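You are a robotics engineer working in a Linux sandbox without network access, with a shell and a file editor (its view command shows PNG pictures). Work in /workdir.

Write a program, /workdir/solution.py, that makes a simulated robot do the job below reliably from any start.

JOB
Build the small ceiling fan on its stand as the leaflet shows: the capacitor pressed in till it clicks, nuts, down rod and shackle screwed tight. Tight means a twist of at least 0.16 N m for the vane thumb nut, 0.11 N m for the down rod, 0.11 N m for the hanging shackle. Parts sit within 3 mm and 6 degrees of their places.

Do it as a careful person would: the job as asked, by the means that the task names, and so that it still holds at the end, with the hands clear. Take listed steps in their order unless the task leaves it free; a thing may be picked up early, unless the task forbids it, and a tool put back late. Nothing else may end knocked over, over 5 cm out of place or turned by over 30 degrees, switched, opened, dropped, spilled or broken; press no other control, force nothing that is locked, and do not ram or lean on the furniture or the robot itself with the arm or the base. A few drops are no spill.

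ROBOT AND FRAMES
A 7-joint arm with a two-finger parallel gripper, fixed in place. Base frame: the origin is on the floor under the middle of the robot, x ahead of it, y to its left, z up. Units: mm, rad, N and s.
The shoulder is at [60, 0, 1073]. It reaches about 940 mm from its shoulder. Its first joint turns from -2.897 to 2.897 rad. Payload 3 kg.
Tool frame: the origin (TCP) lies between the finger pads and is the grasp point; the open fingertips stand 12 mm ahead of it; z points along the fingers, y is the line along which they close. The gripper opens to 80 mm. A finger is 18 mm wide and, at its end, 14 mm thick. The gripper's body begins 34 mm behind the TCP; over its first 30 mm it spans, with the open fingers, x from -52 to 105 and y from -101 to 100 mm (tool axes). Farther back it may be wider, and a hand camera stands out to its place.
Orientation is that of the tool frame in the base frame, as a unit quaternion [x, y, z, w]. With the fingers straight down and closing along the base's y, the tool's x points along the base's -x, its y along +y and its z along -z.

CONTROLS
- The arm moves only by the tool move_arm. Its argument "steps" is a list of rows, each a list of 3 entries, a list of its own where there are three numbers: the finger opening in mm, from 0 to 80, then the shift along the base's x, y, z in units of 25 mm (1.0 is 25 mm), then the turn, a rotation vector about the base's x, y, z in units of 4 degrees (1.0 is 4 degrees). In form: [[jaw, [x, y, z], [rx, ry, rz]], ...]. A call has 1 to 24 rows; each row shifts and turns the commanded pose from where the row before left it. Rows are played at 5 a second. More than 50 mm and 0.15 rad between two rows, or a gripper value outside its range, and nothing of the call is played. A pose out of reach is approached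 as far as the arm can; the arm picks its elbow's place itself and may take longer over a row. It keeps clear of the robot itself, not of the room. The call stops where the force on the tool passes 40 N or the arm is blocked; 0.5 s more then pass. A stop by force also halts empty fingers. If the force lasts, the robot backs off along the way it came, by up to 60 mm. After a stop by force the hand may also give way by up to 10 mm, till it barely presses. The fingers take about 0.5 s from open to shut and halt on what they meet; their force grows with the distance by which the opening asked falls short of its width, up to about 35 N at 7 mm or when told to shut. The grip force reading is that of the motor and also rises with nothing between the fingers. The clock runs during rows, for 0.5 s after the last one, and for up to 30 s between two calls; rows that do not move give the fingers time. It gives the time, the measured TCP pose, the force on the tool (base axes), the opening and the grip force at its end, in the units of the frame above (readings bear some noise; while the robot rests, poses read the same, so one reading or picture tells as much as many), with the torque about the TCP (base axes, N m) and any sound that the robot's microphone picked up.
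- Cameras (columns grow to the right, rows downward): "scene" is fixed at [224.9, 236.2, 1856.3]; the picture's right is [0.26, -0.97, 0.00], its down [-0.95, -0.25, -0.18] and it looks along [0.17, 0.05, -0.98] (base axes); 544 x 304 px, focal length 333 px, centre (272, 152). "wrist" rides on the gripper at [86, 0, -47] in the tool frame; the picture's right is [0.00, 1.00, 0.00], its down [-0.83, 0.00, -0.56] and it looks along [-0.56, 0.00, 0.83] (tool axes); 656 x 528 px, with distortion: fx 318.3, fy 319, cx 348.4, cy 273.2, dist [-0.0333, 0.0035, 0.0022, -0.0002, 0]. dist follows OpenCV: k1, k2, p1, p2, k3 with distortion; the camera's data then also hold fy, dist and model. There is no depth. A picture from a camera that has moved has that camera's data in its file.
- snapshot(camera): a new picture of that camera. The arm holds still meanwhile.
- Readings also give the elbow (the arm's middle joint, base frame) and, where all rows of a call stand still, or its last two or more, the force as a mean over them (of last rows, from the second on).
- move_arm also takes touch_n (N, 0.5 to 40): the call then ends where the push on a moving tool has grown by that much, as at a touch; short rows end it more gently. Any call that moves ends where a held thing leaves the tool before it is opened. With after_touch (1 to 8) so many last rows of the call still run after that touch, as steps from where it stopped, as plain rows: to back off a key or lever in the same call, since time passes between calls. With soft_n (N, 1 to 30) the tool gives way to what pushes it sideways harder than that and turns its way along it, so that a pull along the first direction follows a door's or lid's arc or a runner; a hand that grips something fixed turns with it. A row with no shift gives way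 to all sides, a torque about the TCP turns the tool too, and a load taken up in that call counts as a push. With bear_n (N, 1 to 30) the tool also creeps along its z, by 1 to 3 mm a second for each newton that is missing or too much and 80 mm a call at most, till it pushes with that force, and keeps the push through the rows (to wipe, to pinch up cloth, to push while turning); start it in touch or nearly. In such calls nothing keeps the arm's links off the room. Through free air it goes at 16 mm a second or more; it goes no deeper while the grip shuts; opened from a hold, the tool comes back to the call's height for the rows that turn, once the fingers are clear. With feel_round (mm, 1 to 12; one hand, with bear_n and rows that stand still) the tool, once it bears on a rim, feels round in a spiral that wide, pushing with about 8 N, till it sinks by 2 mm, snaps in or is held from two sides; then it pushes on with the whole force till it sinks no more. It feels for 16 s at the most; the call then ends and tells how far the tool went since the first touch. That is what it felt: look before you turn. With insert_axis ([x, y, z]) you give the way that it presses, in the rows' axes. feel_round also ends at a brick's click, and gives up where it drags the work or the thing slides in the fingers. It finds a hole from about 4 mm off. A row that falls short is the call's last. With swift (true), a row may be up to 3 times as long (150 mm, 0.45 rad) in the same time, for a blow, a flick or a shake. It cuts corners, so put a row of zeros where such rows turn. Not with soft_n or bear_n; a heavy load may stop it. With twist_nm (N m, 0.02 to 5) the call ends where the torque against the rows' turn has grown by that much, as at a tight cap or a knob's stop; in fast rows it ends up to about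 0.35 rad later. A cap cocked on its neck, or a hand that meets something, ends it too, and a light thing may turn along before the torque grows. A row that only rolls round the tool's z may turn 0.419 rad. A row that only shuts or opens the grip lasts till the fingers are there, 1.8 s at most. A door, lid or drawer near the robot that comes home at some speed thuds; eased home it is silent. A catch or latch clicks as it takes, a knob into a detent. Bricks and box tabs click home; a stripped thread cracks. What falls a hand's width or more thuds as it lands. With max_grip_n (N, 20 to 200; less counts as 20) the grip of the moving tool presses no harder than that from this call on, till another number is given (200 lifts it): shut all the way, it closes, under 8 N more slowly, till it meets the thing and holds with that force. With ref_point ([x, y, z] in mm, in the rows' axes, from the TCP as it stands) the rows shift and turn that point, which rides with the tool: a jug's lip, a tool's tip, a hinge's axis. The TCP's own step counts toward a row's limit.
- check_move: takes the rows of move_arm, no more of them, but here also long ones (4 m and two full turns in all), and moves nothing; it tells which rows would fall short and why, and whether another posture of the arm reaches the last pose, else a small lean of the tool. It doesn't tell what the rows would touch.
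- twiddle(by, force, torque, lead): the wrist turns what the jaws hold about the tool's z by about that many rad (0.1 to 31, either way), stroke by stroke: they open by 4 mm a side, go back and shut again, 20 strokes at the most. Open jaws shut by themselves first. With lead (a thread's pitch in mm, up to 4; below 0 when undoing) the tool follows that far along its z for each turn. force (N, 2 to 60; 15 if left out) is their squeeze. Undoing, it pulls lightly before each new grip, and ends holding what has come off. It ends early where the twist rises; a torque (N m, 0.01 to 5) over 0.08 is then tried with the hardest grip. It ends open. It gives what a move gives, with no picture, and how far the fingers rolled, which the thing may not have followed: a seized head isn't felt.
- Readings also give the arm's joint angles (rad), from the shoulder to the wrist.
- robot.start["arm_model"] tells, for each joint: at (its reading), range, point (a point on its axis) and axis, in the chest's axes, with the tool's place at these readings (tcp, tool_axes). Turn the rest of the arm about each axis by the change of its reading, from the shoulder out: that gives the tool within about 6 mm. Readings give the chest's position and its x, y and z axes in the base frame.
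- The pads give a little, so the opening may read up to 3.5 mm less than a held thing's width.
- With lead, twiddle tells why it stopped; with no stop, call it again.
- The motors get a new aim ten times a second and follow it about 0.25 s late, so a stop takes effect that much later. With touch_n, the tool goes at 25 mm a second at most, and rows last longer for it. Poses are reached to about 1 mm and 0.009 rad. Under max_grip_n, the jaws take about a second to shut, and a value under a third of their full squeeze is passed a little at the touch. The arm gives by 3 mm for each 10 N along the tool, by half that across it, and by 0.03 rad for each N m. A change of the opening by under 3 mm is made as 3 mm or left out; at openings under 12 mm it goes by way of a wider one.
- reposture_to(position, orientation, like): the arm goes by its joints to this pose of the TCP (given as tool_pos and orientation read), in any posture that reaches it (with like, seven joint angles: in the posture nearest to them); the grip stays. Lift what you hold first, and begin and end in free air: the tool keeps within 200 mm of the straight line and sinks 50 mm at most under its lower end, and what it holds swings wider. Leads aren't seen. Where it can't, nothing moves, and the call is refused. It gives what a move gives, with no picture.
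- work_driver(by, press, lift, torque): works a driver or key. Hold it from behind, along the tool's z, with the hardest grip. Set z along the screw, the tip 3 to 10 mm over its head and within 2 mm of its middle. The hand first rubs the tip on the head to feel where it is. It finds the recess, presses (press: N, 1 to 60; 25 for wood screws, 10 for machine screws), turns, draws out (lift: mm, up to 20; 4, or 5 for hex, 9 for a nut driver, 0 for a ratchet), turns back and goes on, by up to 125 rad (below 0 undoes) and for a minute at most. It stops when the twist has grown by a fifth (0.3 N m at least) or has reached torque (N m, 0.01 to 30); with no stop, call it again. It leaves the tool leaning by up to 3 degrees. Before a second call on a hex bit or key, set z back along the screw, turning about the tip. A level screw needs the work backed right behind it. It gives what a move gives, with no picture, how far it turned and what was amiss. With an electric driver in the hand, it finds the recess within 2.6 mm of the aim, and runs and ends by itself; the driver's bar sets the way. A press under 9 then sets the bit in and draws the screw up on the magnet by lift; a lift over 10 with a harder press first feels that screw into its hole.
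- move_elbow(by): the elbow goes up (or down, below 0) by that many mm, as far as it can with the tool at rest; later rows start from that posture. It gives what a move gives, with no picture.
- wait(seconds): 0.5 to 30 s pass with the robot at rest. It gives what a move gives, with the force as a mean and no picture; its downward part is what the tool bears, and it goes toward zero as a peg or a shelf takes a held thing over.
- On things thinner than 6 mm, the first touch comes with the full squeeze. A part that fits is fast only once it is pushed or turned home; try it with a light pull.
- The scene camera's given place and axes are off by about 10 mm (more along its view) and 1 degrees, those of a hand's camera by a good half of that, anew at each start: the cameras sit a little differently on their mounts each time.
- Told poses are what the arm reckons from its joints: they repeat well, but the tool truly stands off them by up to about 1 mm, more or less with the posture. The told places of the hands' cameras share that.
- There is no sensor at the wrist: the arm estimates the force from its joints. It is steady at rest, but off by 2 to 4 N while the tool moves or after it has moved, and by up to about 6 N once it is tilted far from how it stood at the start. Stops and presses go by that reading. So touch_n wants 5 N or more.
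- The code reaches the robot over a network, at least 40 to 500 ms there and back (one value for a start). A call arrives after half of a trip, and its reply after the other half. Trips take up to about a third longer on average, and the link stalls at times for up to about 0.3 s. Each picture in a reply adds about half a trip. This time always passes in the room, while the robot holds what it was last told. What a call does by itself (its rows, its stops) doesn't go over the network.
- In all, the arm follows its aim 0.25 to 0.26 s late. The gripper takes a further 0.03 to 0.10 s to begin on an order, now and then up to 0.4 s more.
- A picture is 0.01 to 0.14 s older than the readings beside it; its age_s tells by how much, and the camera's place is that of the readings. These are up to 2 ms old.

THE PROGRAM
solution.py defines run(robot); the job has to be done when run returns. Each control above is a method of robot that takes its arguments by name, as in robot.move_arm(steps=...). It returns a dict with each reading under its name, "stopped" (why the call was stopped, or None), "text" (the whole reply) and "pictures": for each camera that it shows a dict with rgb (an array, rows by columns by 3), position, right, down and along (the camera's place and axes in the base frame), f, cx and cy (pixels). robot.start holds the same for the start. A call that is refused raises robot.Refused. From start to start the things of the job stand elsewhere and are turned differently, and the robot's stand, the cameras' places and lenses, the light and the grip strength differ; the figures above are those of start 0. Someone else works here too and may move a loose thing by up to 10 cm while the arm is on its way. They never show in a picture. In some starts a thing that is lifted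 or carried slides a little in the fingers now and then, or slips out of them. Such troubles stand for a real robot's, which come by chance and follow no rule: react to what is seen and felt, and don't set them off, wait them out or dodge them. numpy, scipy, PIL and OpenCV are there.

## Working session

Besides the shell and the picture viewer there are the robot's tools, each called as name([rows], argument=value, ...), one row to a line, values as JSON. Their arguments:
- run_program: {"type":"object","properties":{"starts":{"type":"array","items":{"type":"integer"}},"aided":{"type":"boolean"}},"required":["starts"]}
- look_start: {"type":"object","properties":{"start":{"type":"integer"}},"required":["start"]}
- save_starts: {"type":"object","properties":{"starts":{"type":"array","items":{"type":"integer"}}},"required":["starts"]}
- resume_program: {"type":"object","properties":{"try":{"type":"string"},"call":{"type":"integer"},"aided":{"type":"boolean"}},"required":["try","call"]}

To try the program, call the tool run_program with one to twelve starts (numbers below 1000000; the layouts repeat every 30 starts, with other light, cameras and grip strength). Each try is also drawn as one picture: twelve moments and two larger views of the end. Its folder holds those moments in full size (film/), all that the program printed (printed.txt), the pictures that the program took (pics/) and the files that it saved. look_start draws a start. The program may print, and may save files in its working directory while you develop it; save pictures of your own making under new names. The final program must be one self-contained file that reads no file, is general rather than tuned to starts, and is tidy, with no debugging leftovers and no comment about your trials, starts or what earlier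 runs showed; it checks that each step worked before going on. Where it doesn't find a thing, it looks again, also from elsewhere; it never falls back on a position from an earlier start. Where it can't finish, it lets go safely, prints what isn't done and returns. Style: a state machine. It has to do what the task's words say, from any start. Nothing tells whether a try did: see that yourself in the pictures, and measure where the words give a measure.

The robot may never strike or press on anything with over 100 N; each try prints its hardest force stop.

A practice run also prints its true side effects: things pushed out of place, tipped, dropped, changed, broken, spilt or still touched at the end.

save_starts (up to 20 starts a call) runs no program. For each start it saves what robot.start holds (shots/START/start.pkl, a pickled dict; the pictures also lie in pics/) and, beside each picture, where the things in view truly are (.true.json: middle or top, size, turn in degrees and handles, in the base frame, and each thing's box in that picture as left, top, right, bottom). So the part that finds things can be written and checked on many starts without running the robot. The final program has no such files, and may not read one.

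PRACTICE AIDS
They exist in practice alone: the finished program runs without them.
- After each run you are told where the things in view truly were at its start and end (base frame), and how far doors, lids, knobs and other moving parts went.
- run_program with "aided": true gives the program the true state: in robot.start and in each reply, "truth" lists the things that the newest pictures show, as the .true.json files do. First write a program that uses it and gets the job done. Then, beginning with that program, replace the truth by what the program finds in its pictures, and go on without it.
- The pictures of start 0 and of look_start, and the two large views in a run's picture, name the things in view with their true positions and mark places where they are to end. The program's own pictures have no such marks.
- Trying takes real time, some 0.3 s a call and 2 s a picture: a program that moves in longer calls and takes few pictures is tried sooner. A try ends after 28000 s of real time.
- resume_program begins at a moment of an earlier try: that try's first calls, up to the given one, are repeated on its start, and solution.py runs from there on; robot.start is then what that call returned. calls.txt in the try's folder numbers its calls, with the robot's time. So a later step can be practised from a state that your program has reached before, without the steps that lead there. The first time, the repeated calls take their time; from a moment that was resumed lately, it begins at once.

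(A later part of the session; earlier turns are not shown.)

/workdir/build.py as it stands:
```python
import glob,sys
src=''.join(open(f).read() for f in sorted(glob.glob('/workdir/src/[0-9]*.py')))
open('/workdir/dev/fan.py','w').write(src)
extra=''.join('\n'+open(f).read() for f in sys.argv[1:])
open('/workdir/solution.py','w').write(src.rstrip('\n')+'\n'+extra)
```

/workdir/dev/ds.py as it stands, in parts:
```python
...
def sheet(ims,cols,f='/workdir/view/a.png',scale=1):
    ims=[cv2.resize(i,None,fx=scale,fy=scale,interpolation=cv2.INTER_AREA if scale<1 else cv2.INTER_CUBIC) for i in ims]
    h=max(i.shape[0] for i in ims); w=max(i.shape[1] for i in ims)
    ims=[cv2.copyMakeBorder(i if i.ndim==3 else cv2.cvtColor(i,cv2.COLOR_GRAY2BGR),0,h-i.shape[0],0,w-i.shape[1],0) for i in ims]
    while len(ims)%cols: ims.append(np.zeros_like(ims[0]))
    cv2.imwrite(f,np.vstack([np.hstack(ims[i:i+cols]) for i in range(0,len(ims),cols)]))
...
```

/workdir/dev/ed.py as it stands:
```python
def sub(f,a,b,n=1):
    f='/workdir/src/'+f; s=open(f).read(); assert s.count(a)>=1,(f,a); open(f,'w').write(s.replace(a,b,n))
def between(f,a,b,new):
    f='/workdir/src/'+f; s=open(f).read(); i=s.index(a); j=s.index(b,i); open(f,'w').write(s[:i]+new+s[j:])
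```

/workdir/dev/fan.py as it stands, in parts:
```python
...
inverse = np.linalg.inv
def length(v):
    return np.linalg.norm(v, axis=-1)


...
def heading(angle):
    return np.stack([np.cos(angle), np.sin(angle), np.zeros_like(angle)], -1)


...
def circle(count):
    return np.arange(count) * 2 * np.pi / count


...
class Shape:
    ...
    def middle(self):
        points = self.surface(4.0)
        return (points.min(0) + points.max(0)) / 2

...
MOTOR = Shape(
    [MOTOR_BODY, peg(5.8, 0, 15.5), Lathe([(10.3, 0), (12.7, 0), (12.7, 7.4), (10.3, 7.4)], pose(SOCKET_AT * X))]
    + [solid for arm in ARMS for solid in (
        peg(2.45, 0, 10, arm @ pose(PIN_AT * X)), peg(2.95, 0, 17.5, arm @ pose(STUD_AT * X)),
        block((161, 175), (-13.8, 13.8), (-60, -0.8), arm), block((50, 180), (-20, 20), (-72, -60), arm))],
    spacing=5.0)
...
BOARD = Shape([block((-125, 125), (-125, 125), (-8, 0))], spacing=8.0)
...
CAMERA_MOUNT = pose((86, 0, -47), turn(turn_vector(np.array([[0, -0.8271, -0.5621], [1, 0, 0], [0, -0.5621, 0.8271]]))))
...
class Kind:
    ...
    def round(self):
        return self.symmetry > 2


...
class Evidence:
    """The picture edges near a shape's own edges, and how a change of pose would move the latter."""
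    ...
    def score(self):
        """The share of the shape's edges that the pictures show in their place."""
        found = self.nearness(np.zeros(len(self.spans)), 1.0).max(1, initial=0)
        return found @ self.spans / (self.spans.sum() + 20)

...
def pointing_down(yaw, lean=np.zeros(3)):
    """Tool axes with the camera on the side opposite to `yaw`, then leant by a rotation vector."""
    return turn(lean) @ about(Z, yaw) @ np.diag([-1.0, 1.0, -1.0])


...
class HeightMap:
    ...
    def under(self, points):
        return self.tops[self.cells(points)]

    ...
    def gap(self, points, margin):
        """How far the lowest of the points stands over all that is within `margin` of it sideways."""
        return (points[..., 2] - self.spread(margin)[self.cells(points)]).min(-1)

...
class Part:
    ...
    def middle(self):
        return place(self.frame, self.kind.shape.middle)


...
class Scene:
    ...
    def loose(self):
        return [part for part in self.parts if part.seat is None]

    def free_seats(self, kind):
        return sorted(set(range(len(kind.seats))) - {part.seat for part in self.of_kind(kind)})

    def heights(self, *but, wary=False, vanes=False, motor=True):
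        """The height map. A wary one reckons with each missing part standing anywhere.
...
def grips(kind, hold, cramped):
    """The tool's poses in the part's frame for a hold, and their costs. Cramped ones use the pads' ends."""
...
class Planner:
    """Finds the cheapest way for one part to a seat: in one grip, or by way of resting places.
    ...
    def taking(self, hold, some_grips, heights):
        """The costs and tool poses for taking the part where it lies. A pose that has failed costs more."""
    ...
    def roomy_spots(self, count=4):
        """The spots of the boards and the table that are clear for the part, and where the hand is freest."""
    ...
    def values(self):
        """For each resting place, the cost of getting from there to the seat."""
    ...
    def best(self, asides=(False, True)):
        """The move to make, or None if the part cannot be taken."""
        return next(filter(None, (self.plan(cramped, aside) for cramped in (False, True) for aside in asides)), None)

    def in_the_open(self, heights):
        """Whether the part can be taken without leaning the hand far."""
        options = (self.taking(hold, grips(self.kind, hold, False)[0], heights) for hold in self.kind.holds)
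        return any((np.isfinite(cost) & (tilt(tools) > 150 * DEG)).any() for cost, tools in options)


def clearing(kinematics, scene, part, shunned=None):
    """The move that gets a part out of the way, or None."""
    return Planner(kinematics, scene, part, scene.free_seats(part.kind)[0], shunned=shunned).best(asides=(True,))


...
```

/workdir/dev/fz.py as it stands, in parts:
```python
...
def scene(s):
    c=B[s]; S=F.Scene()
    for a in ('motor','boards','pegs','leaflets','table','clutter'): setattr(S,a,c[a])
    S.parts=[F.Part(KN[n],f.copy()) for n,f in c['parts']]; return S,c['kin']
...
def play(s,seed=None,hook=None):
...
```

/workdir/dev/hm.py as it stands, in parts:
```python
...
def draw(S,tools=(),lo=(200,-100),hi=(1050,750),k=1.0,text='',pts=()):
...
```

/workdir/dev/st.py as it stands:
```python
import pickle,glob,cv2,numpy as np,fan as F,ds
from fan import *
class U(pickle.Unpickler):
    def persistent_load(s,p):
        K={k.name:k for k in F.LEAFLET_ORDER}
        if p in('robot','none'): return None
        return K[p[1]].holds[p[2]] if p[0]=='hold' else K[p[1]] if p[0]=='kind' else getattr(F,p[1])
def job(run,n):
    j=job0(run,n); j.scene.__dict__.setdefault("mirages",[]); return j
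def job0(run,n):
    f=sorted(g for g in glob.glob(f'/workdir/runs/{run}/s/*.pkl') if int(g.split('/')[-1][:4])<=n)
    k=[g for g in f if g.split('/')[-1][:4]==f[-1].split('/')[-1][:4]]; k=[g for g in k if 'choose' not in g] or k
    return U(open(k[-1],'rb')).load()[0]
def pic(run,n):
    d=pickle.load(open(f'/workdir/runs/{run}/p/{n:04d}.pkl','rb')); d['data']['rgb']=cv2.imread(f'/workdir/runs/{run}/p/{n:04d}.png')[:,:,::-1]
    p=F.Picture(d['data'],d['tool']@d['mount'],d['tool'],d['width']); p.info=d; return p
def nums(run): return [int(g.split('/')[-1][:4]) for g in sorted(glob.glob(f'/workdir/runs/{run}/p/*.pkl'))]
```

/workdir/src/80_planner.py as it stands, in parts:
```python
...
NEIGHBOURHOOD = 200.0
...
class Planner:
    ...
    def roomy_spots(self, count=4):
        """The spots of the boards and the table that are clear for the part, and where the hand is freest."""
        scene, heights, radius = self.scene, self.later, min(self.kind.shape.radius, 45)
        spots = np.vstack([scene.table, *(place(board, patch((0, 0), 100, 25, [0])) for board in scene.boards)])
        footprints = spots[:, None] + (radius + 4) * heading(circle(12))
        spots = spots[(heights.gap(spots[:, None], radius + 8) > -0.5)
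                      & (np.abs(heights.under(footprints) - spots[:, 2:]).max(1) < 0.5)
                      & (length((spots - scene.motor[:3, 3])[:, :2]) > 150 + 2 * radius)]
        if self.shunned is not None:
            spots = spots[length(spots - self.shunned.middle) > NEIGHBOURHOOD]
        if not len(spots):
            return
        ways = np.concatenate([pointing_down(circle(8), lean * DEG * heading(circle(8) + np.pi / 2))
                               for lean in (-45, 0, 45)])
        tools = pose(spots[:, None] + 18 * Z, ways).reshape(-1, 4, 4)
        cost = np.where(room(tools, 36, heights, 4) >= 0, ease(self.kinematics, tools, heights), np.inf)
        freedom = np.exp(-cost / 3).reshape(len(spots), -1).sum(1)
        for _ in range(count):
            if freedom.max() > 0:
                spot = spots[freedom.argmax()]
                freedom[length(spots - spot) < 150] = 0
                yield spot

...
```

View /workdir/view/a.png

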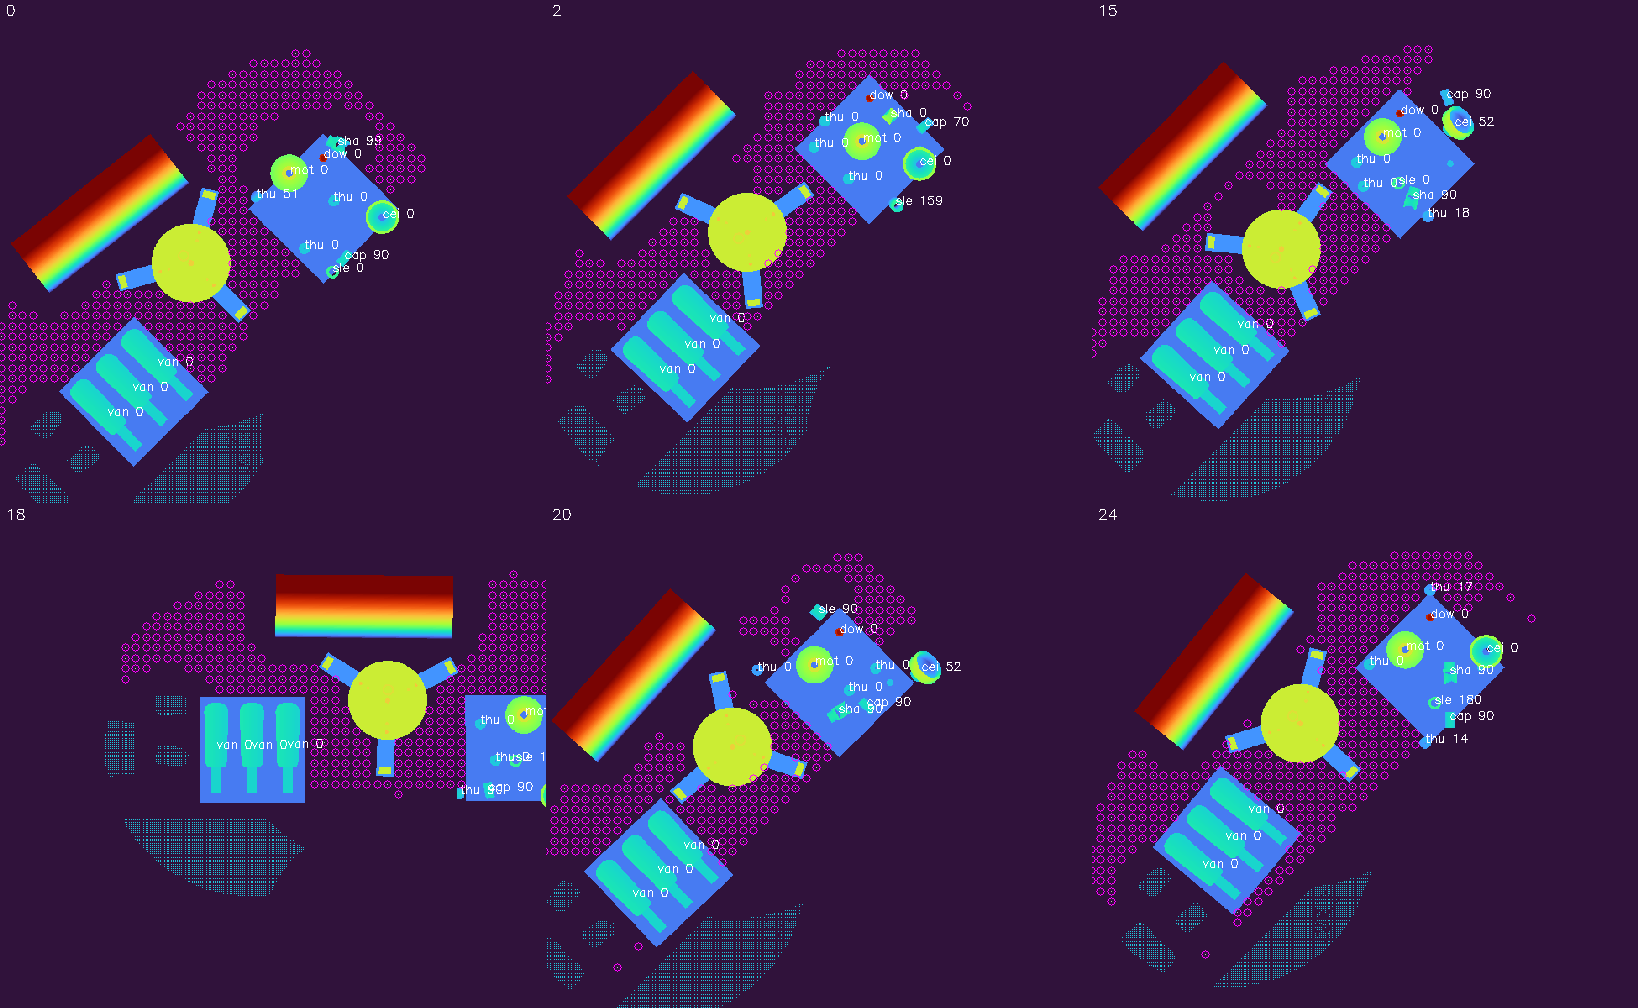

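```bash
cd /workdir/dev; export OMP_NUM_THREADS=1; cat > t36.py <<'E'
import fz,hm,ds,numpy as np,fan as F,pickle
def hook(S,K,k):
    for p in S.loose():
        if p.kind is k:
            seat=S.free_seats(k)[0]
            P=F.Planner(K,S,p,seat,S.loose()); print(P.in_the_open(P.now),P.in_the_open(P.later))
            m=P.best(); print(m and (m.cost,m.seat))
            for o in S.loose():
                if o is not p:
                    Q=F.Planner(K,S,p,seat,[o]); R=F.Planner(K,S,o,0,shunned=p)
                    print(o.kind.name,F.length((o.middle-p.middle)[:2]).round(),bool(Q.best()),Q.in_the_open(Q.now),np.isfinite(Q.values).sum(),'|',bool(F.clearing(K,S,o,p)),[s.round() for s in R.roomy_spots()],R.values.round(), [np.isfinite(R.taking(h,F.grips(o.kind,h,False)[0],R.now)[0]).sum() for h in o.kind.holds])
fz.play(15,None,hook)
E
python t36.py 2>&1 | cut -c1-300 | head -14
```

```text
True True
(np.float64(13.918914644395104), None)
motor canopy 778.0 False False 39 | True [array([343., 630., 748.])] [ 4. 11. 12. 12.  8.  7.  8. 10.  9.] [np.int64(87), np.int64(0)]
ceiling canopy 69.0 True True 39 | False [] [] [np.int64(72), np.int64(0)]
down rod 118.0 False False 39 | False [] [] [np.int64(87), np.int64(7), np.int64(0)]
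sleeve 234.0 False False 39 | True [array([114., 601., 748.]), array([568., 167., 748.]), array([225., 500., 748.]), array([232., 731., 748.])] [ 4.  7.  7.  9.  7.  7.  8. 13.  9.  4. 12. 16.  7.  7.  8.  8.  9. 12.  4.  9.  9.  8.  7.  8.  9. 11. 12.  4. 13. 14. 13. 13.  8.  9. 13. 14.] [np.int64(
shackle 253.0 False False 39 | True [array([604., 167., 748.]), array([250., 714., 748.])] [ 4.  5.  4.  5. 12. 14. 13.  7.  8.  8.  7. 15.  4.  4.  4.  4. 12. 21. 13. 13.  7. 10. 13. 13.] [np.int64(57), np.int64(0), np.int64(40)]
15 None 28s shift 0 | thu 38/20 | mot>(343,630,782 t0) 8/8 | **FAIL capacitor** | cei 19/36 | sha 42/48
```

```bash
cd /workdir/dev; export OMP_NUM_THREADS=1; cat > e1.py <<'E'
from ed import *
between('80_planner.py','        spots = spots[(heights.gap(spots[:, None], radius + 8) > -0.5)','        ways = np.concatenate([pointing_down(circle(8)','''        away = length((spots - scene.motor[:3, 3])[:, :2]) / (150 + 2 * radius)
        if self.shunned is not None:
            away = np.minimum(away, length(spots - self.shunned.middle) / NEIGHBOURHOOD)
        clear = ((heights.gap(spots[:, None], radius + 8) > -0.5) & (away > 0.65)
                 & (np.abs(heights.under(footprints) - spots[:, 2:]).max(1) < 0.5))
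        if not clear.any():
            return
        spots, away = spots[clear], np.minimum(away[clear], 1)
''')
sub('80_planner.py','freedom = np.exp(-cost / 3).reshape(len(spots), -1).sum(1)','freedom = np.exp(-cost / 3).reshape(len(spots), -1).sum(1) * away ** 6')
sub('80_planner.py','''        footprints = spots[:, None] + (radius + 4) * heading(circle(12))''','''        footprints = spots[:, None] + (0.7 * radius + 6) * heading(circle(12))''')
sub('80_planner.py','freedom[length(spots - spot) < 150] = 0','freedom[length(spots - spot) < 120] = 0')
E
python e1.py; cd ..; python build.py dev/wrap.py; cd dev;  (python fz.py 0 > /tmp/f0 2>&1 & python fz.py 1 > /tmp/f1 2>&1; wait); cat /tmp/f0 /tmp/f1 | cut -c1-230
```

```text
0 None 11s shift 0 | mot>(774,-30,774 t0) 4/4 | thu>(586,183,761 t90) 12/42 | thu 50/40 | cap>(586,183,758 t90) 26/26 | cap 46/44 | sha>(674,96,761 t90) 20/2 | sha 42/48
2 None 10s shift 0 | thu>(621,428,819 t0) 4/4 | vanH1 0/0 | mot>(522,221,774 t0) 12/12 | thu 32/32 | cap>(341,640,758 t90) 10/10 | cap>(516,354,830 t0) 46/44
12 None 5s shift 0 | thu 12/52 | cap>(528,339,830 t0) 42/48
14 None 7s shift 33 | cap>(704,159,750 t90) 2/2 | cap>(420,555,830 t0) 38/52 | sha>(654,159,753 t90) 7/14 | sha 42/48
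16 None 8s shift 44 | cap>(630,228,758 t90) 2/2 | cap>(603,436,830 t0) 42/48 | sha>(754,244,761 t90) 2/2 | sha 42/48
18 None 7s shift 0 | thu>(591,325,761 t90) 18/18 | thu 46/44 | cap>(483,-573,750 t90) 14/14 | cap 42/48 | shaH2>(494,-309,761 t90) 16/14 | sha 42/48
20 None 5s shift 0 | cap>(223,702,758 t90) 2/2 | cap 42/48 | sle 34/56 | cei 16/36 | sha 42/48
23 None 14s shift 0 | thu>(497,440,819 t0) 16/16 | thu>(374,402,819 t0) 12/12 | vanH1 8/8 | dow>(699,-43,825 t0) 0/0 | capH1>(799,82,750 t90) 0/0 | cap 34/56 | shaH2>(674,165,761 t90) 22/22 | sha 42/48
25 None 4s shift 0 | thu 31/16 | cap>(532,60,758 t90) 42/42 | cap 46/44 | sha 34/56
28 None 5s shift 44 | cap>(638,201,758 t90) 10/10 | cap>(630,438,830 t0) 42/48 | sha 34/56
1 None 7s shift 0 | cap>(231,594,758 t90) 26/26 | cap 46/44 | sha 34/56
11 None 7s shift 33 | mot>(539,266,774 t0) 12/12 | thu 32/32 | cap>(604,432,830 t0) 34/56 | sha 50/40
13 None 5s shift 0 | cap>(660,81,758 t90) 14/14 | cap>(634,374,830 t0) 46/44 | cei 12/40 | sha 38/52
15 None 13s shift 0 | thu 38/20 | mot>(728,114,782 t0) 16/16 | cei>(507,224,764 t0) 19/36 | mot>(745,167,782 t0) 20/20 | cap>(657,79,758 t90) 18/18 | cap>(500,375,830 t0) 46/44 | sha 42/48
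17 None 10s shift 0 | thu>(600,341,819 t0) 4/4 | vanH1 16/16 | cap>(505,255,830 t0) 34/56 | sle 18/40 | cei 11/40 | sha>(778,-12,761 t90) 6/6 | sha 34/56
19 None 5s shift 0 | thu 44/4 | cap>(589,120,758 t90) 2/2 | cap>(606,348,830 t0) 46/44 | sha 46/44
21 None 7s shift 33 | thu 24/24 | mot>(365,442,774 t0) 12/12 | thu 32/32 | cap>(232,563,758 t90) 14/14 | cap 46/44 | sha 42/48
24 None 8s shift 0 | dow>(828,-146,825 t0) 12/12 | thu 19/36 | cap>(312,438,758 t90) 10/10 | cap 46/44 | sha>(781,60,761 t90) 6/6 | sha 38/52
27 None 4s shift 0 | cap>(573,160,758 t90) 6/6 | cap 46/44 | sha 50/40
```

run_program(starts=[33,34,35,36,37,38])

```text
start 33: the program ran to its end; ended at 1704 s after 501 calls; force stops 0; side effects: none; picture: runs/023_start33/film.png
truly, at the start (base frame, mm): fan motor middle [631.0, -120.0, 785.0], turned -92.0 degrees; fan vane middle [573.0, 282.0, 766.0], turned 3.0 degrees; fan vane middle [578.0, 197.0, 766.0], turned 3.0 degrees; fan vane middle [582.0, 112.0, 766.0], turned 3.0 degrees; motor canopy middle [658.0, -423.0, 782.0], turned -88.0 degrees; rod sleeve middle [621.0, -529.0, 763.0], turned 166.0 degrees; ceiling canopy middle [514.0, -561.0, 772.0], turned 94.0 degrees; vane thumb nut middle [464.0, -344.0, 755.0], turned 59.0 degrees; vane thumb nut middle [549.0, -338.0, 755.0], turned -88.0 degrees; vane thumb nut middle [624.0, -337.0, 755.0], turned 147.0 degrees; capacitor middle [522.0, -407.0, 758.0], turned -130.0 degrees; down rod middle [674.0, -520.0, 832.0], turned -88.0 degrees; hanging shackle middle [728.0, -572.0, 757.0], turned -83.0 degrees; parts board middle [586.0, -437.0, 750.0], turned -88.0 degrees
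truly, at the end (base frame, mm): fan motor middle [631.0, -120.0, 785.0], turned -92.0 degrees; fan vane middle [748.0, 9.0, 818.0], turned 58.0 degrees; fan vane middle [514.0, -116.0, 818.0], turned 178.0 degrees; fan vane middle [739.0, -257.0, 818.0], turned -62.0 degrees; motor canopy middle [667.0, -121.0, 846.0], turned -76.0 degrees; rod sleeve middle [667.0, -121.0, 895.0], turned -166.0 degrees; ceiling canopy middle [668.0, -121.0, 934.0], turned 136.0 degrees; vane thumb nut middle [708.0, -57.0, 825.0], turned 98.0 degrees; vane thumb nut middle [591.0, -118.0, 825.0], turned -66.0 degrees; vane thumb nut middle [703.0, -188.0, 825.0], turned 112.0 degrees; down rod middle [667.0, -121.0, 897.0], turned -38.0 degrees; hanging shackle middle [728.0, -572.0, 757.0], turned -83.0 degrees
truly, parts that move: cream welcome box right inner wall turns from 90 (shut) to 0 (open) degrees: 0 at the start, 0 to 0 on the way, 0 at the end
END setbacks 30 calls 501 cpu 92 MB 320 done 11

start 34: the program ran to its end; ended at 1959 s after 558 calls; force stops 0; side effects: none; picture: runs/023_start34/film.png
truly, at the start (base frame, mm): fan motor middle [542.0, 442.0, 785.0], turned -43.0 degrees; fan vane middle [155.0, 628.0, 766.0], turned 45.0 degrees; fan vane middle [215.0, 568.0, 766.0], turned 45.0 degrees; fan vane middle [276.0, 508.0, 766.0], turned 45.0 degrees; motor canopy middle [717.0, 212.0, 782.0], turned -134.0 degrees; rod sleeve middle [651.0, 164.0, 763.0], turned 124.0 degrees; ceiling canopy middle [714.0, -51.0, 767.0], turned -17.0 degrees; vane thumb nut middle [564.0, 103.0, 755.0], turned -66.0 degrees; vane thumb nut middle [766.0, 74.0, 755.0], turned 63.0 degrees; vane thumb nut middle [682.0, 283.0, 755.0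], turned 67.0 degrees; capacitor middle [680.0, 127.0, 758.0], turned -47.0 degrees; down rod middle [795.0, 130.0, 832.0], turned -45.0 degrees; hanging shackle middle [601.0, 45.0, 761.0], turned -97.0 degrees
truly, at the end (base frame, mm): fan motor middle [541.0, 441.0, 785.0], turned -43.0 degrees; fan vane middle [522.0, 614.0, 818.0], turned 107.0 degrees; fan vane middle [461.0, 356.0, 818.0], turned -134.0 degrees; fan vane middle [715.0, 433.0, 818.0], turned -13.0 degrees; motor canopy middle [567.0, 467.0, 846.0], turned -110.0 degrees; rod sleeve middle [566.0, 468.0, 895.0], turned 168.0 degrees; ceiling canopy middle [566.0, 467.0, 934.0], turned 120.0 degrees; vane thumb nut middle [514.0, 413.0, 825.0], turned -32.0 degrees; vane thumb nut middle [544.0, 541.0, 825.0], turned -140.0 degrees; vane thumb nut middle [640.0, 450.0, 825.0], turned 76.0 degrees; down rod middle [566.0, 468.0, 897.0], turned -6.0 degrees; hanging shackle middle [566.0, 468.0, 992.0], turned -178.0 degrees
END setbacks 1 calls 558 cpu 109 MB 372 done 12

start 35: the program ran to its end; ended at 1941 s after 557 calls; force stops 0; side effects: none; picture: runs/023_start35/film.png
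truly, at the start (base frame, mm): fan motor middle [583.0, 488.0, 785.0], turned -45.0 degrees; fan vane middle [244.0, 711.0, 766.0], turned 44.0 degrees; fan vane middle [303.0, 649.0, 766.0], turned 44.0 degrees; fan vane middle [362.0, 588.0, 766.0], turned 44.0 degrees; motor canopy middle [837.0, 308.0, 781.0], turned -1.0 degrees; rod sleeve middle [729.0, 202.0, 763.0], turned -173.0 degrees; ceiling canopy middle [736.0, 58.0, 772.0], turned -87.0 degrees; vane thumb nut middle [679.0, 174.0, 755.0], turned -165.0 degrees; vane thumb nut middle [697.0, 243.0, 755.0], turned 113.0 degrees; vane thumb nut middle [722.0, 283.0, 755.0], turned -54.0 degrees; capacitor middle [826.0, 101.0, 758.0], turned 39.0 degrees; down rod middle [880.0, 169.0, 832.0], turned -54.0 degrees; hanging shackle middle [810.0, 146.0, 761.0], turned -154.0 degrees
truly, at the end (base frame, mm): fan motor middle [561.0, 487.0, 785.0], turned -46.0 degrees; fan vane middle [551.0, 661.0, 818.0], turned 104.0 degrees; fan vane middle [477.0, 406.0, 818.0], turned -136.0 degrees; fan vane middle [733.0, 469.0, 818.0], turned -16.0 degrees; motor canopy middle [587.0, 513.0, 846.0], turned 83.0 degrees; rod sleeve middle [588.0, 512.0, 895.0], turned -134.0 degrees; ceiling canopy middle [587.0, 512.0, 934.0], turned -90.0 degrees; vane thumb nut middle [569.0, 586.0, 825.0], turned -71.0 degrees; vane thumb nut middle [532.0, 460.0, 825.0], turned 95.0 degrees; vane thumb nut middle [660.0, 491.0, 825.0], turned -43.0 degrees; down rod middle [587.0, 512.0, 897.0], turned 51.0 degrees; hanging shackle middle [587.0, 512.0, 992.0], turned -166.0 degrees
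END setbacks 0 calls 557 cpu 99 MB 330 done 12

start 36: the program ran to its end; ended at 3421 s after 1607 calls; force stops 0; side effects: none; picture: runs/023_start36/film.png
truly, at the start (base frame, mm): fan motor middle [554.0, 461.0, 785.0], turned -47.0 degrees; fan vane middle [222.0, 701.0, 766.0], turned 48.0 degrees; fan vane middle [286.0, 645.0, 766.0], turned 48.0 degrees; fan vane middle [349.0, 588.0, 766.0], turned 48.0 degrees; motor canopy middle [792.0, 245.0, 782.0], turned -48.0 degrees; rod sleeve middle [682.0, 183.0, 763.0], turned 75.0 degrees; ceiling canopy middle [702.0, 89.0, 772.0], turned -130.0 degrees; vane thumb nut middle [609.0, 197.0, 755.0], turned -48.0 degrees; vane thumb nut middle [731.0, 204.0, 755.0], turned 146.0 degrees; vane thumb nut middle [807.0, 379.0, 747.0], turned 73.0 degrees; capacitor middle [799.0, 77.0, 758.0], turned 105.0 degrees; down rod middle [867.0, 182.0, 832.0], turned -48.0 degrees; hanging shackle middle [786.0, 140.0, 761.0], turned -50.0 degrees
truly, at the end (base frame, mm): fan motor middle [553.0, 461.0, 785.0], turned -47.0 degrees; fan vane middle [544.0, 634.0, 818.0], turned 103.0 degrees; fan vane middle [469.0, 380.0, 818.0], turned -136.0 degrees; fan vane middle [727.0, 442.0, 818.0], turned -17.0 degrees; motor canopy middle [733.0, 277.0, 782.0], turned -69.0 degrees; rod sleeve middle [682.0, 183.0, 763.0], turned 75.0 degrees; ceiling canopy middle [702.0, 89.0, 772.0], turned -130.0 degrees; vane thumb nut middle [652.0, 464.0, 825.0], turned 88.0 degrees; vane thumb nut middle [524.0, 434.0, 825.0], turned 108.0 degrees; vane thumb nut middle [807.0, 379.0, 747.0], turned 73.0 degrees; capacitor middle [798.0, 77.0, 758.0], turned 163.0 degrees; down rod middle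 [867.0, 182.0, 832.0], turned -48.0 degrees; hanging shackle middle [787.0, 140.0, 761.0], turned -50.0 degrees
END setbacks 2 calls 1607 cpu 480 MB 348 done 5

start 37: the program ran to its end; ended at 1763 s after 530 calls; force stops 0; side effects: none; picture: runs/023_start37/film.png
truly, at the start (base frame, mm): fan motor middle [507.0, 476.0, 785.0], turned -46.0 degrees; fan vane middle [164.0, 703.0, 766.0], turned 43.0 degrees; fan vane middle [222.0, 641.0, 766.0], turned 43.0 degrees; fan vane middle [280.0, 579.0, 766.0], turned 43.0 degrees; motor canopy middle [718.0, 243.0, 782.0], turned -23.0 degrees; rod sleeve middle [605.0, 200.0, 763.0], turned 119.0 degrees; ceiling canopy middle [650.0, 71.0, 772.0], turned 138.0 degrees; vane thumb nut middle [490.0, 199.0, 749.0], turned -12.0 degrees; vane thumb nut middle [614.0, 132.0, 755.0], turned -135.0 degrees; vane thumb nut middle [678.0, 364.0, 755.0], turned 41.0 degrees; capacitor middle [754.0, 76.0, 750.0], turned -42.0 degrees; down rod middle [795.0, 201.0, 832.0], turned -45.0 degrees; hanging shackle middle [789.0, 149.0, 761.0], turned 13.0 degrees
truly, at the end (base frame, mm): fan motor middle [506.0, 476.0, 785.0], turned -46.0 degrees; fan vane middle [496.0, 649.0, 818.0], turned 104.0 degrees; fan vane middle [423.0, 394.0, 818.0], turned -136.0 degrees; fan vane middle [680.0, 458.0, 818.0], turned -16.0 degrees; motor canopy middle [533.0, 500.0, 846.0], turned 6.0 degrees; rod sleeve middle [533.0, 501.0, 895.0], turned 165.0 degrees; ceiling canopy middle [533.0, 501.0, 934.0], turned -159.0 degrees; vane thumb nut middle [478.0, 448.0, 825.0], turned 99.0 degrees; vane thumb nut middle [514.0, 575.0, 825.0], turned -70.0 degrees; vane thumb nut middle [606.0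, 480.0, 825.0], turned 30.0 degrees; down rod middle [533.0, 501.0, 897.0], turned 34.0 degrees; hanging shackle middle [533.0, 501.0, 992.0], turned -167.0 degrees
truly, parts that move: cream welcome box right inner wall turns from 90 (shut) to 0 (open) degrees: 0 at the start, 0 to 0 on the way, 0 at the end
END setbacks 0 calls 530 cpu 91 MB 332 done 12

start 38: the program ran to its end; ended at 4834 s after 1570 calls; force stops 0; side effects: none; picture: runs/023_start38/film.png
truly, at the start (base frame, mm): fan motor middle [602.0, 358.0, 785.0], turned -45.0 degrees; fan vane middle [223.0, 551.0, 766.0], turned 52.0 degrees; fan vane middle [289.0, 499.0, 766.0], turned 52.0 degrees; fan vane middle [356.0, 446.0, 766.0], turned 52.0 degrees; motor canopy middle [807.0, 114.0, 782.0], turned -31.0 degrees; rod sleeve middle [627.0, 37.0, 763.0], turned 41.0 degrees; ceiling canopy middle [784.0, -130.0, 767.0], turned 106.0 degrees; vane thumb nut middle [867.0, -8.0, 749.0], turned -34.0 degrees; vane thumb nut middle [727.0, -21.0, 755.0], turned -156.0 degrees; vane thumb nut middle [742.0, 182.0, 755.0], turned 2.0 degrees; capacitor middle [679.0, 20.0, 758.0], turned -22.0 degrees; down rod middle [865.0, 59.0, 832.0], turned -45.0 degrees; hanging shackle middle [591.0, 77.0, 761.0], turned 56.0 degrees; parts board middle [745.0, 59.0, 750.0], turned -45.0 degrees
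truly, at the end (base frame, mm): fan motor middle [602.0, 358.0, 785.0], turned -45.0 degrees; fan vane middle [520.0, 275.0, 818.0], turned -135.0 degrees; fan vane middle [776.0, 345.0, 818.0], turned -15.0 degrees; fan vane middle [587.0, 532.0, 818.0], turned 105.0 degrees; motor canopy middle [807.0, 114.0, 782.0], turned -31.0 degrees; rod sleeve middle [627.0, 37.0, 763.0], turned 41.0 degrees; ceiling canopy middle [784.0, -130.0, 767.0], turned 106.0 degrees; vane thumb nut middle [867.0, -8.0, 749.0], turned -34.0 degrees; vane thumb nut middle [727.0, -21.0, 755.0], turned -156.0 degrees; vane thumb nut middle [742.0, 182.0, 755.0], turned 2.0 degrees; capacitor middle [679.0, 20.0, 758.0], turned -22.0 degrees; down rod middle [865.0, 59.0, 832.0], turned -45.0 degrees; hanging shackle middle [591.0, 77.0, 761.0], turned 56.0 degrees
truly, parts that move: cream welcome box right inner wall turns from 90 (shut) to 0 (open) degrees: 0 at the start, 0 to 0 on the way, 0 at the end; cream welcome box right wall top turns from 90 (shut) to 0 (open) degrees: 0 at the start, 0 to 0 on the way, 0 at the end; cream welcome box right back ear turns from 90 (shut) to 0 (open) degrees: 0 at the start, 0 to 0 on the way, 0 at the end; cream welcome box right lid wing turns from 90 (shut) to 0 (open) degrees: 0 at the start, 0 to 0 on the way, 0 at the end; cream welcome box right front ear turns from 90 (shut) to 0 (open) degrees: -0 at the start, -0 to -0 on the way, -0 at the end; cream welcome box right outer wall turns from 90 (shut) to 0 (open) degrees: 0 at the start, 0 to 0 on the way, 0 at the end
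END setbacks 26 calls 1570 cpu 1268 MB 380 done 3
```

```bash
cd /workdir; for s in 33 36 38; do echo == $s; grep -v "^    " runs/023_start$s/log.txt | cut -c1-130 | awk -v s=$s '(s==33&&NR>46)||(s==36&&NR>24&&NR<50)||(s==38&&NR<60)' | grep -v "REGAIN\|RECOVER\|not done" | head -45; done; grep -h '!!' runs/023_start34/log.txt
```

```text
== 33
370 t=1393 cpu=72 TAKE motor canopy [ 657. -424.  782.] t0 H0 lean 0/0 cost 3.2 seat 0 let 0
379 t=1407 cpu=72 FIT motor canopy [ 657. -424.  782.] t0
388 t=1424 cpu=73 CHECK motor canopy [ 667. -123.  915.] t0
393 t=1436 cpu=74 INSPECT sleeve [ 621. -530.  763.] t180
399 t=1453 cpu=76 TAKE sleeve [ 620. -529.  763.] t180 H0 lean 4/4 cost 3.4 seat 0 let 0
408 t=1468 cpu=76 FIT sleeve [ 620. -529.  763.] t0
417 t=1486 cpu=76 CHECK sleeve [ 667. -122.  936.] t0
421 t=1497 cpu=77 INSPECT ceiling canopy [ 513. -563.  772.] t0
427 t=1514 cpu=79 TAKE ceiling canopy [ 512. -562.  772.] t0 H0 lean 0/0 cost 2.1 seat 0 let 0
436 t=1529 cpu=79 FIT ceiling canopy [ 512. -562.  772.] t0
446 t=1548 cpu=79 CHECK ceiling canopy [ 668. -123.  940.] t0
!! no shackle can be taken
!! no shackle can be taken
!! no shackle can be taken
!! no shackle can be taken
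!! no shackle can be taken
!! no shackle can be taken
499 t=1696 cpu=92 LEAVE 
END setbacks 30 calls 501 cpu 92 MB 320 done 11
== 36
191 t=565 cpu=61 SEEK 
205 t=609 cpu=76 INSPECT thumb nut [710. 290. 755.] t0
211 t=622 cpu=78 TAKE thumb nut [710. 290. 755.] t0 H0 lean 12/12 cost 0.5 seat 0 let 0
220 t=635 cpu=78 FIT thumb nut [710. 290. 755.] t0
229 t=646 cpu=78 TIGHTEN thumb nut [525. 434. 831.] t0
241 t=803 cpu=79 CHECK thumb nut [525. 434. 831.] t0
245 t=814 cpu=81 INSPECT motor canopy [792. 245. 782.] t0
251 t=830 cpu=84 TAKE motor canopy [792. 245. 782.] t0 H0 lean 8/8 cost 4.5 seat None let 0
260 t=846 cpu=84 SET_ASIDE motor canopy [792. 245. 782.] t0
264 t=857 cpu=86 INSPECT motor canopy [732. 242. 782.] t0
270 t=872 cpu=90 TAKE motor canopy [732. 242. 782.] t0 H0 lean 0/0 cost 4.0 seat None let 0
279 t=886 cpu=90 SET_ASIDE motor canopy [732. 242. 782.] t0
283 t=893 cpu=91 INSPECT motor canopy [732. 242. 783.] t0
289 t=906 cpu=95 TAKE motor canopy [732. 242. 782.] t0 H0 lean 0/0 cost 4.0 seat None let 0
298 t=920 cpu=95 SET_ASIDE motor canopy [731. 242. 782.] t0
302 t=928 cpu=97 INSPECT motor canopy [732. 242. 782.] t0
308 t=941 cpu=101 TAKE motor canopy [732. 242. 782.] t0 H0 lean 0/0 cost 4.0 seat None let 0
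317 t=956 cpu=101 SET_ASIDE motor canopy [732. 242. 782.] t0
321 t=963 cpu=102 INSPECT motor canopy [732. 242. 782.] t0
327 t=976 cpu=106 TAKE motor canopy [732. 242. 782.] t0 H0 lean 0/0 cost 4.0 seat None let 0
336 t=991 cpu=106 SET_ASIDE motor canopy [732. 242. 782.] t0
340 t=998 cpu=108 INSPECT motor canopy [732. 242. 782.] t0
346 t=1012 cpu=112 TAKE motor canopy [732. 243. 782.] t0 H0 lean 0/0 cost 4.0 seat None let 0
355 t=1026 cpu=112 SET_ASIDE motor canopy [732. 243. 782.] t0
359 t=1034 cpu=114 INSPECT motor canopy [731. 243. 782.] t0
== 38
0 t=0 cpu=0 FIND_FAN 
21 t=49 cpu=7 SURVEY 
77 t=222 cpu=54 DRAW_NEAR 
77 t=222 cpu=54 SEEK 
351 t=1103 cpu=302 INSPECT vane [289. 500. 765.] t0
359 t=1134 cpu=304 TAKE vane [289. 500. 765.] t0 H0 lean 4/4 cost 2.7 seat 2 let 0
368 t=1149 cpu=304 FIT vane [287. 500. 765.] t0
379 t=1166 cpu=304 CHECK vane [776. 346. 817.] t0
384 t=1176 cpu=305 INSPECT vane [220. 551. 766.] t0
392 t=1195 cpu=307 TAKE vane [222. 554. 764.] t0 H0 lean 8/8 cost 4.0 seat 0 let 0
401 t=1210 cpu=307 FIT vane [220. 553. 764.] t0
412 t=1230 cpu=307 CHECK vane [520. 276. 818.] t0
!! no vane can be taken
418 t=1247 cpu=308 SEEK 
684 t=2122 cpu=568 INSPECT vane [356. 448. 766.] t0
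692 t=2142 cpu=569 TAKE vane [356. 448. 766.] t0 H0 lean 8/8 cost 1.2 seat 1 let 0
701 t=2156 cpu=569 FIT vane [354. 448. 766.] t0
!! fit: the fan is not where it was
704 t=2161 cpu=570 SET_ASIDE vane [354. 448. 766.] t0
758 t=2322 cpu=608 SEEK 
1156 t=3668 cpu=1019 INSPECT vane [358. 451. 766.] t0
1163 t=3684 cpu=1021 TAKE vane [358. 451. 765.] t0 H0 lean 8/8 cost 2.9 seat 1 let 0
1172 t=3698 cpu=1021 FIT vane [356. 452. 765.] t0
1182 t=3713 cpu=1021 CHECK vane [586. 533. 818.] t1
!! no thumb nut can be taken
1187 t=3725 cpu=1022 SEEK 
!! seek: a pose is out of reach
!! regain: the motor does not show
!! regain: the motor does not show
!! regain: the motor does not show
!! regain: the motor does not show
!! regain: the motor does not show
!! regain: the motor does not show
!! regain: the motor does not show
!! regain: the motor does not show
!! regain: the motor does not show
!! regain: the motor does not show
!! the ceiling canopy has slid in the fingers
```

```bash
cd /workdir/dev; export OMP_NUM_THREADS=1; cat > t38.py <<'E'
from st import *
run='023_start38'
J=job(run,21); S=J.scene
print(S.motor,[b[:3,3] for b in S.boards],S.white); print(inverse(CAMERA_MOUNT)@J.arm.mount)
J2=job(run,77); print([(p.kind.name,p.middle.round()) for p in J2.scene.parts],[(p.kind.name,p.middle.round()) for p in J2.scene.mirages])
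ims=[]
for n in nums(run)[:12]:
    p=pic(run,n); p.camera=p.tool@J.arm.mount
    ims.append(ds.draw(p,[(MOTOR,S.motor)]+[(BOARD,b) for b in S.boards],text=str(n)+' %.2f'%Evidence(MOTOR,S.motor,[p],(),2).score()))
ds.sheet(ims,4,scale=.68)
E
python t38.py
```

```text
[[  0.69  -0.72  -0.   627.63]
 [  0.72   0.69  -0.   384.59]
 [  0.     0.     1.   812.  ]
 [  0.     0.     0.     1.  ]] [array([287.45, 499.48, 748.  ]), array([744.71,  63.07, 748.  ])] [0.02 0.15 4.97]
[[ 1.    0.    0.02 -5.16]
 [-0.    1.    0.    0.22]
 [-0.02 -0.    1.    5.56]
 [ 0.    0.    0.    1.  ]]
[('motor canopy', array([807., 115., 782.])), ('ceiling canopy', array([ 782., -131.,  768.])), ('down rod', array([866.,  61., 832.])), ('sleeve', array([627.,  38., 763.])), ('shackle', array([591.,  78., 761.])), ('thumb nut', array([866.,  -8., 749.])), ('thumb nut', array([741., 182., 755.])), ('vane', array([356., 448., 766.])), ('vane', array([221., 552., 766.])), ('vane', array([289., 501., 764.]))] []
```

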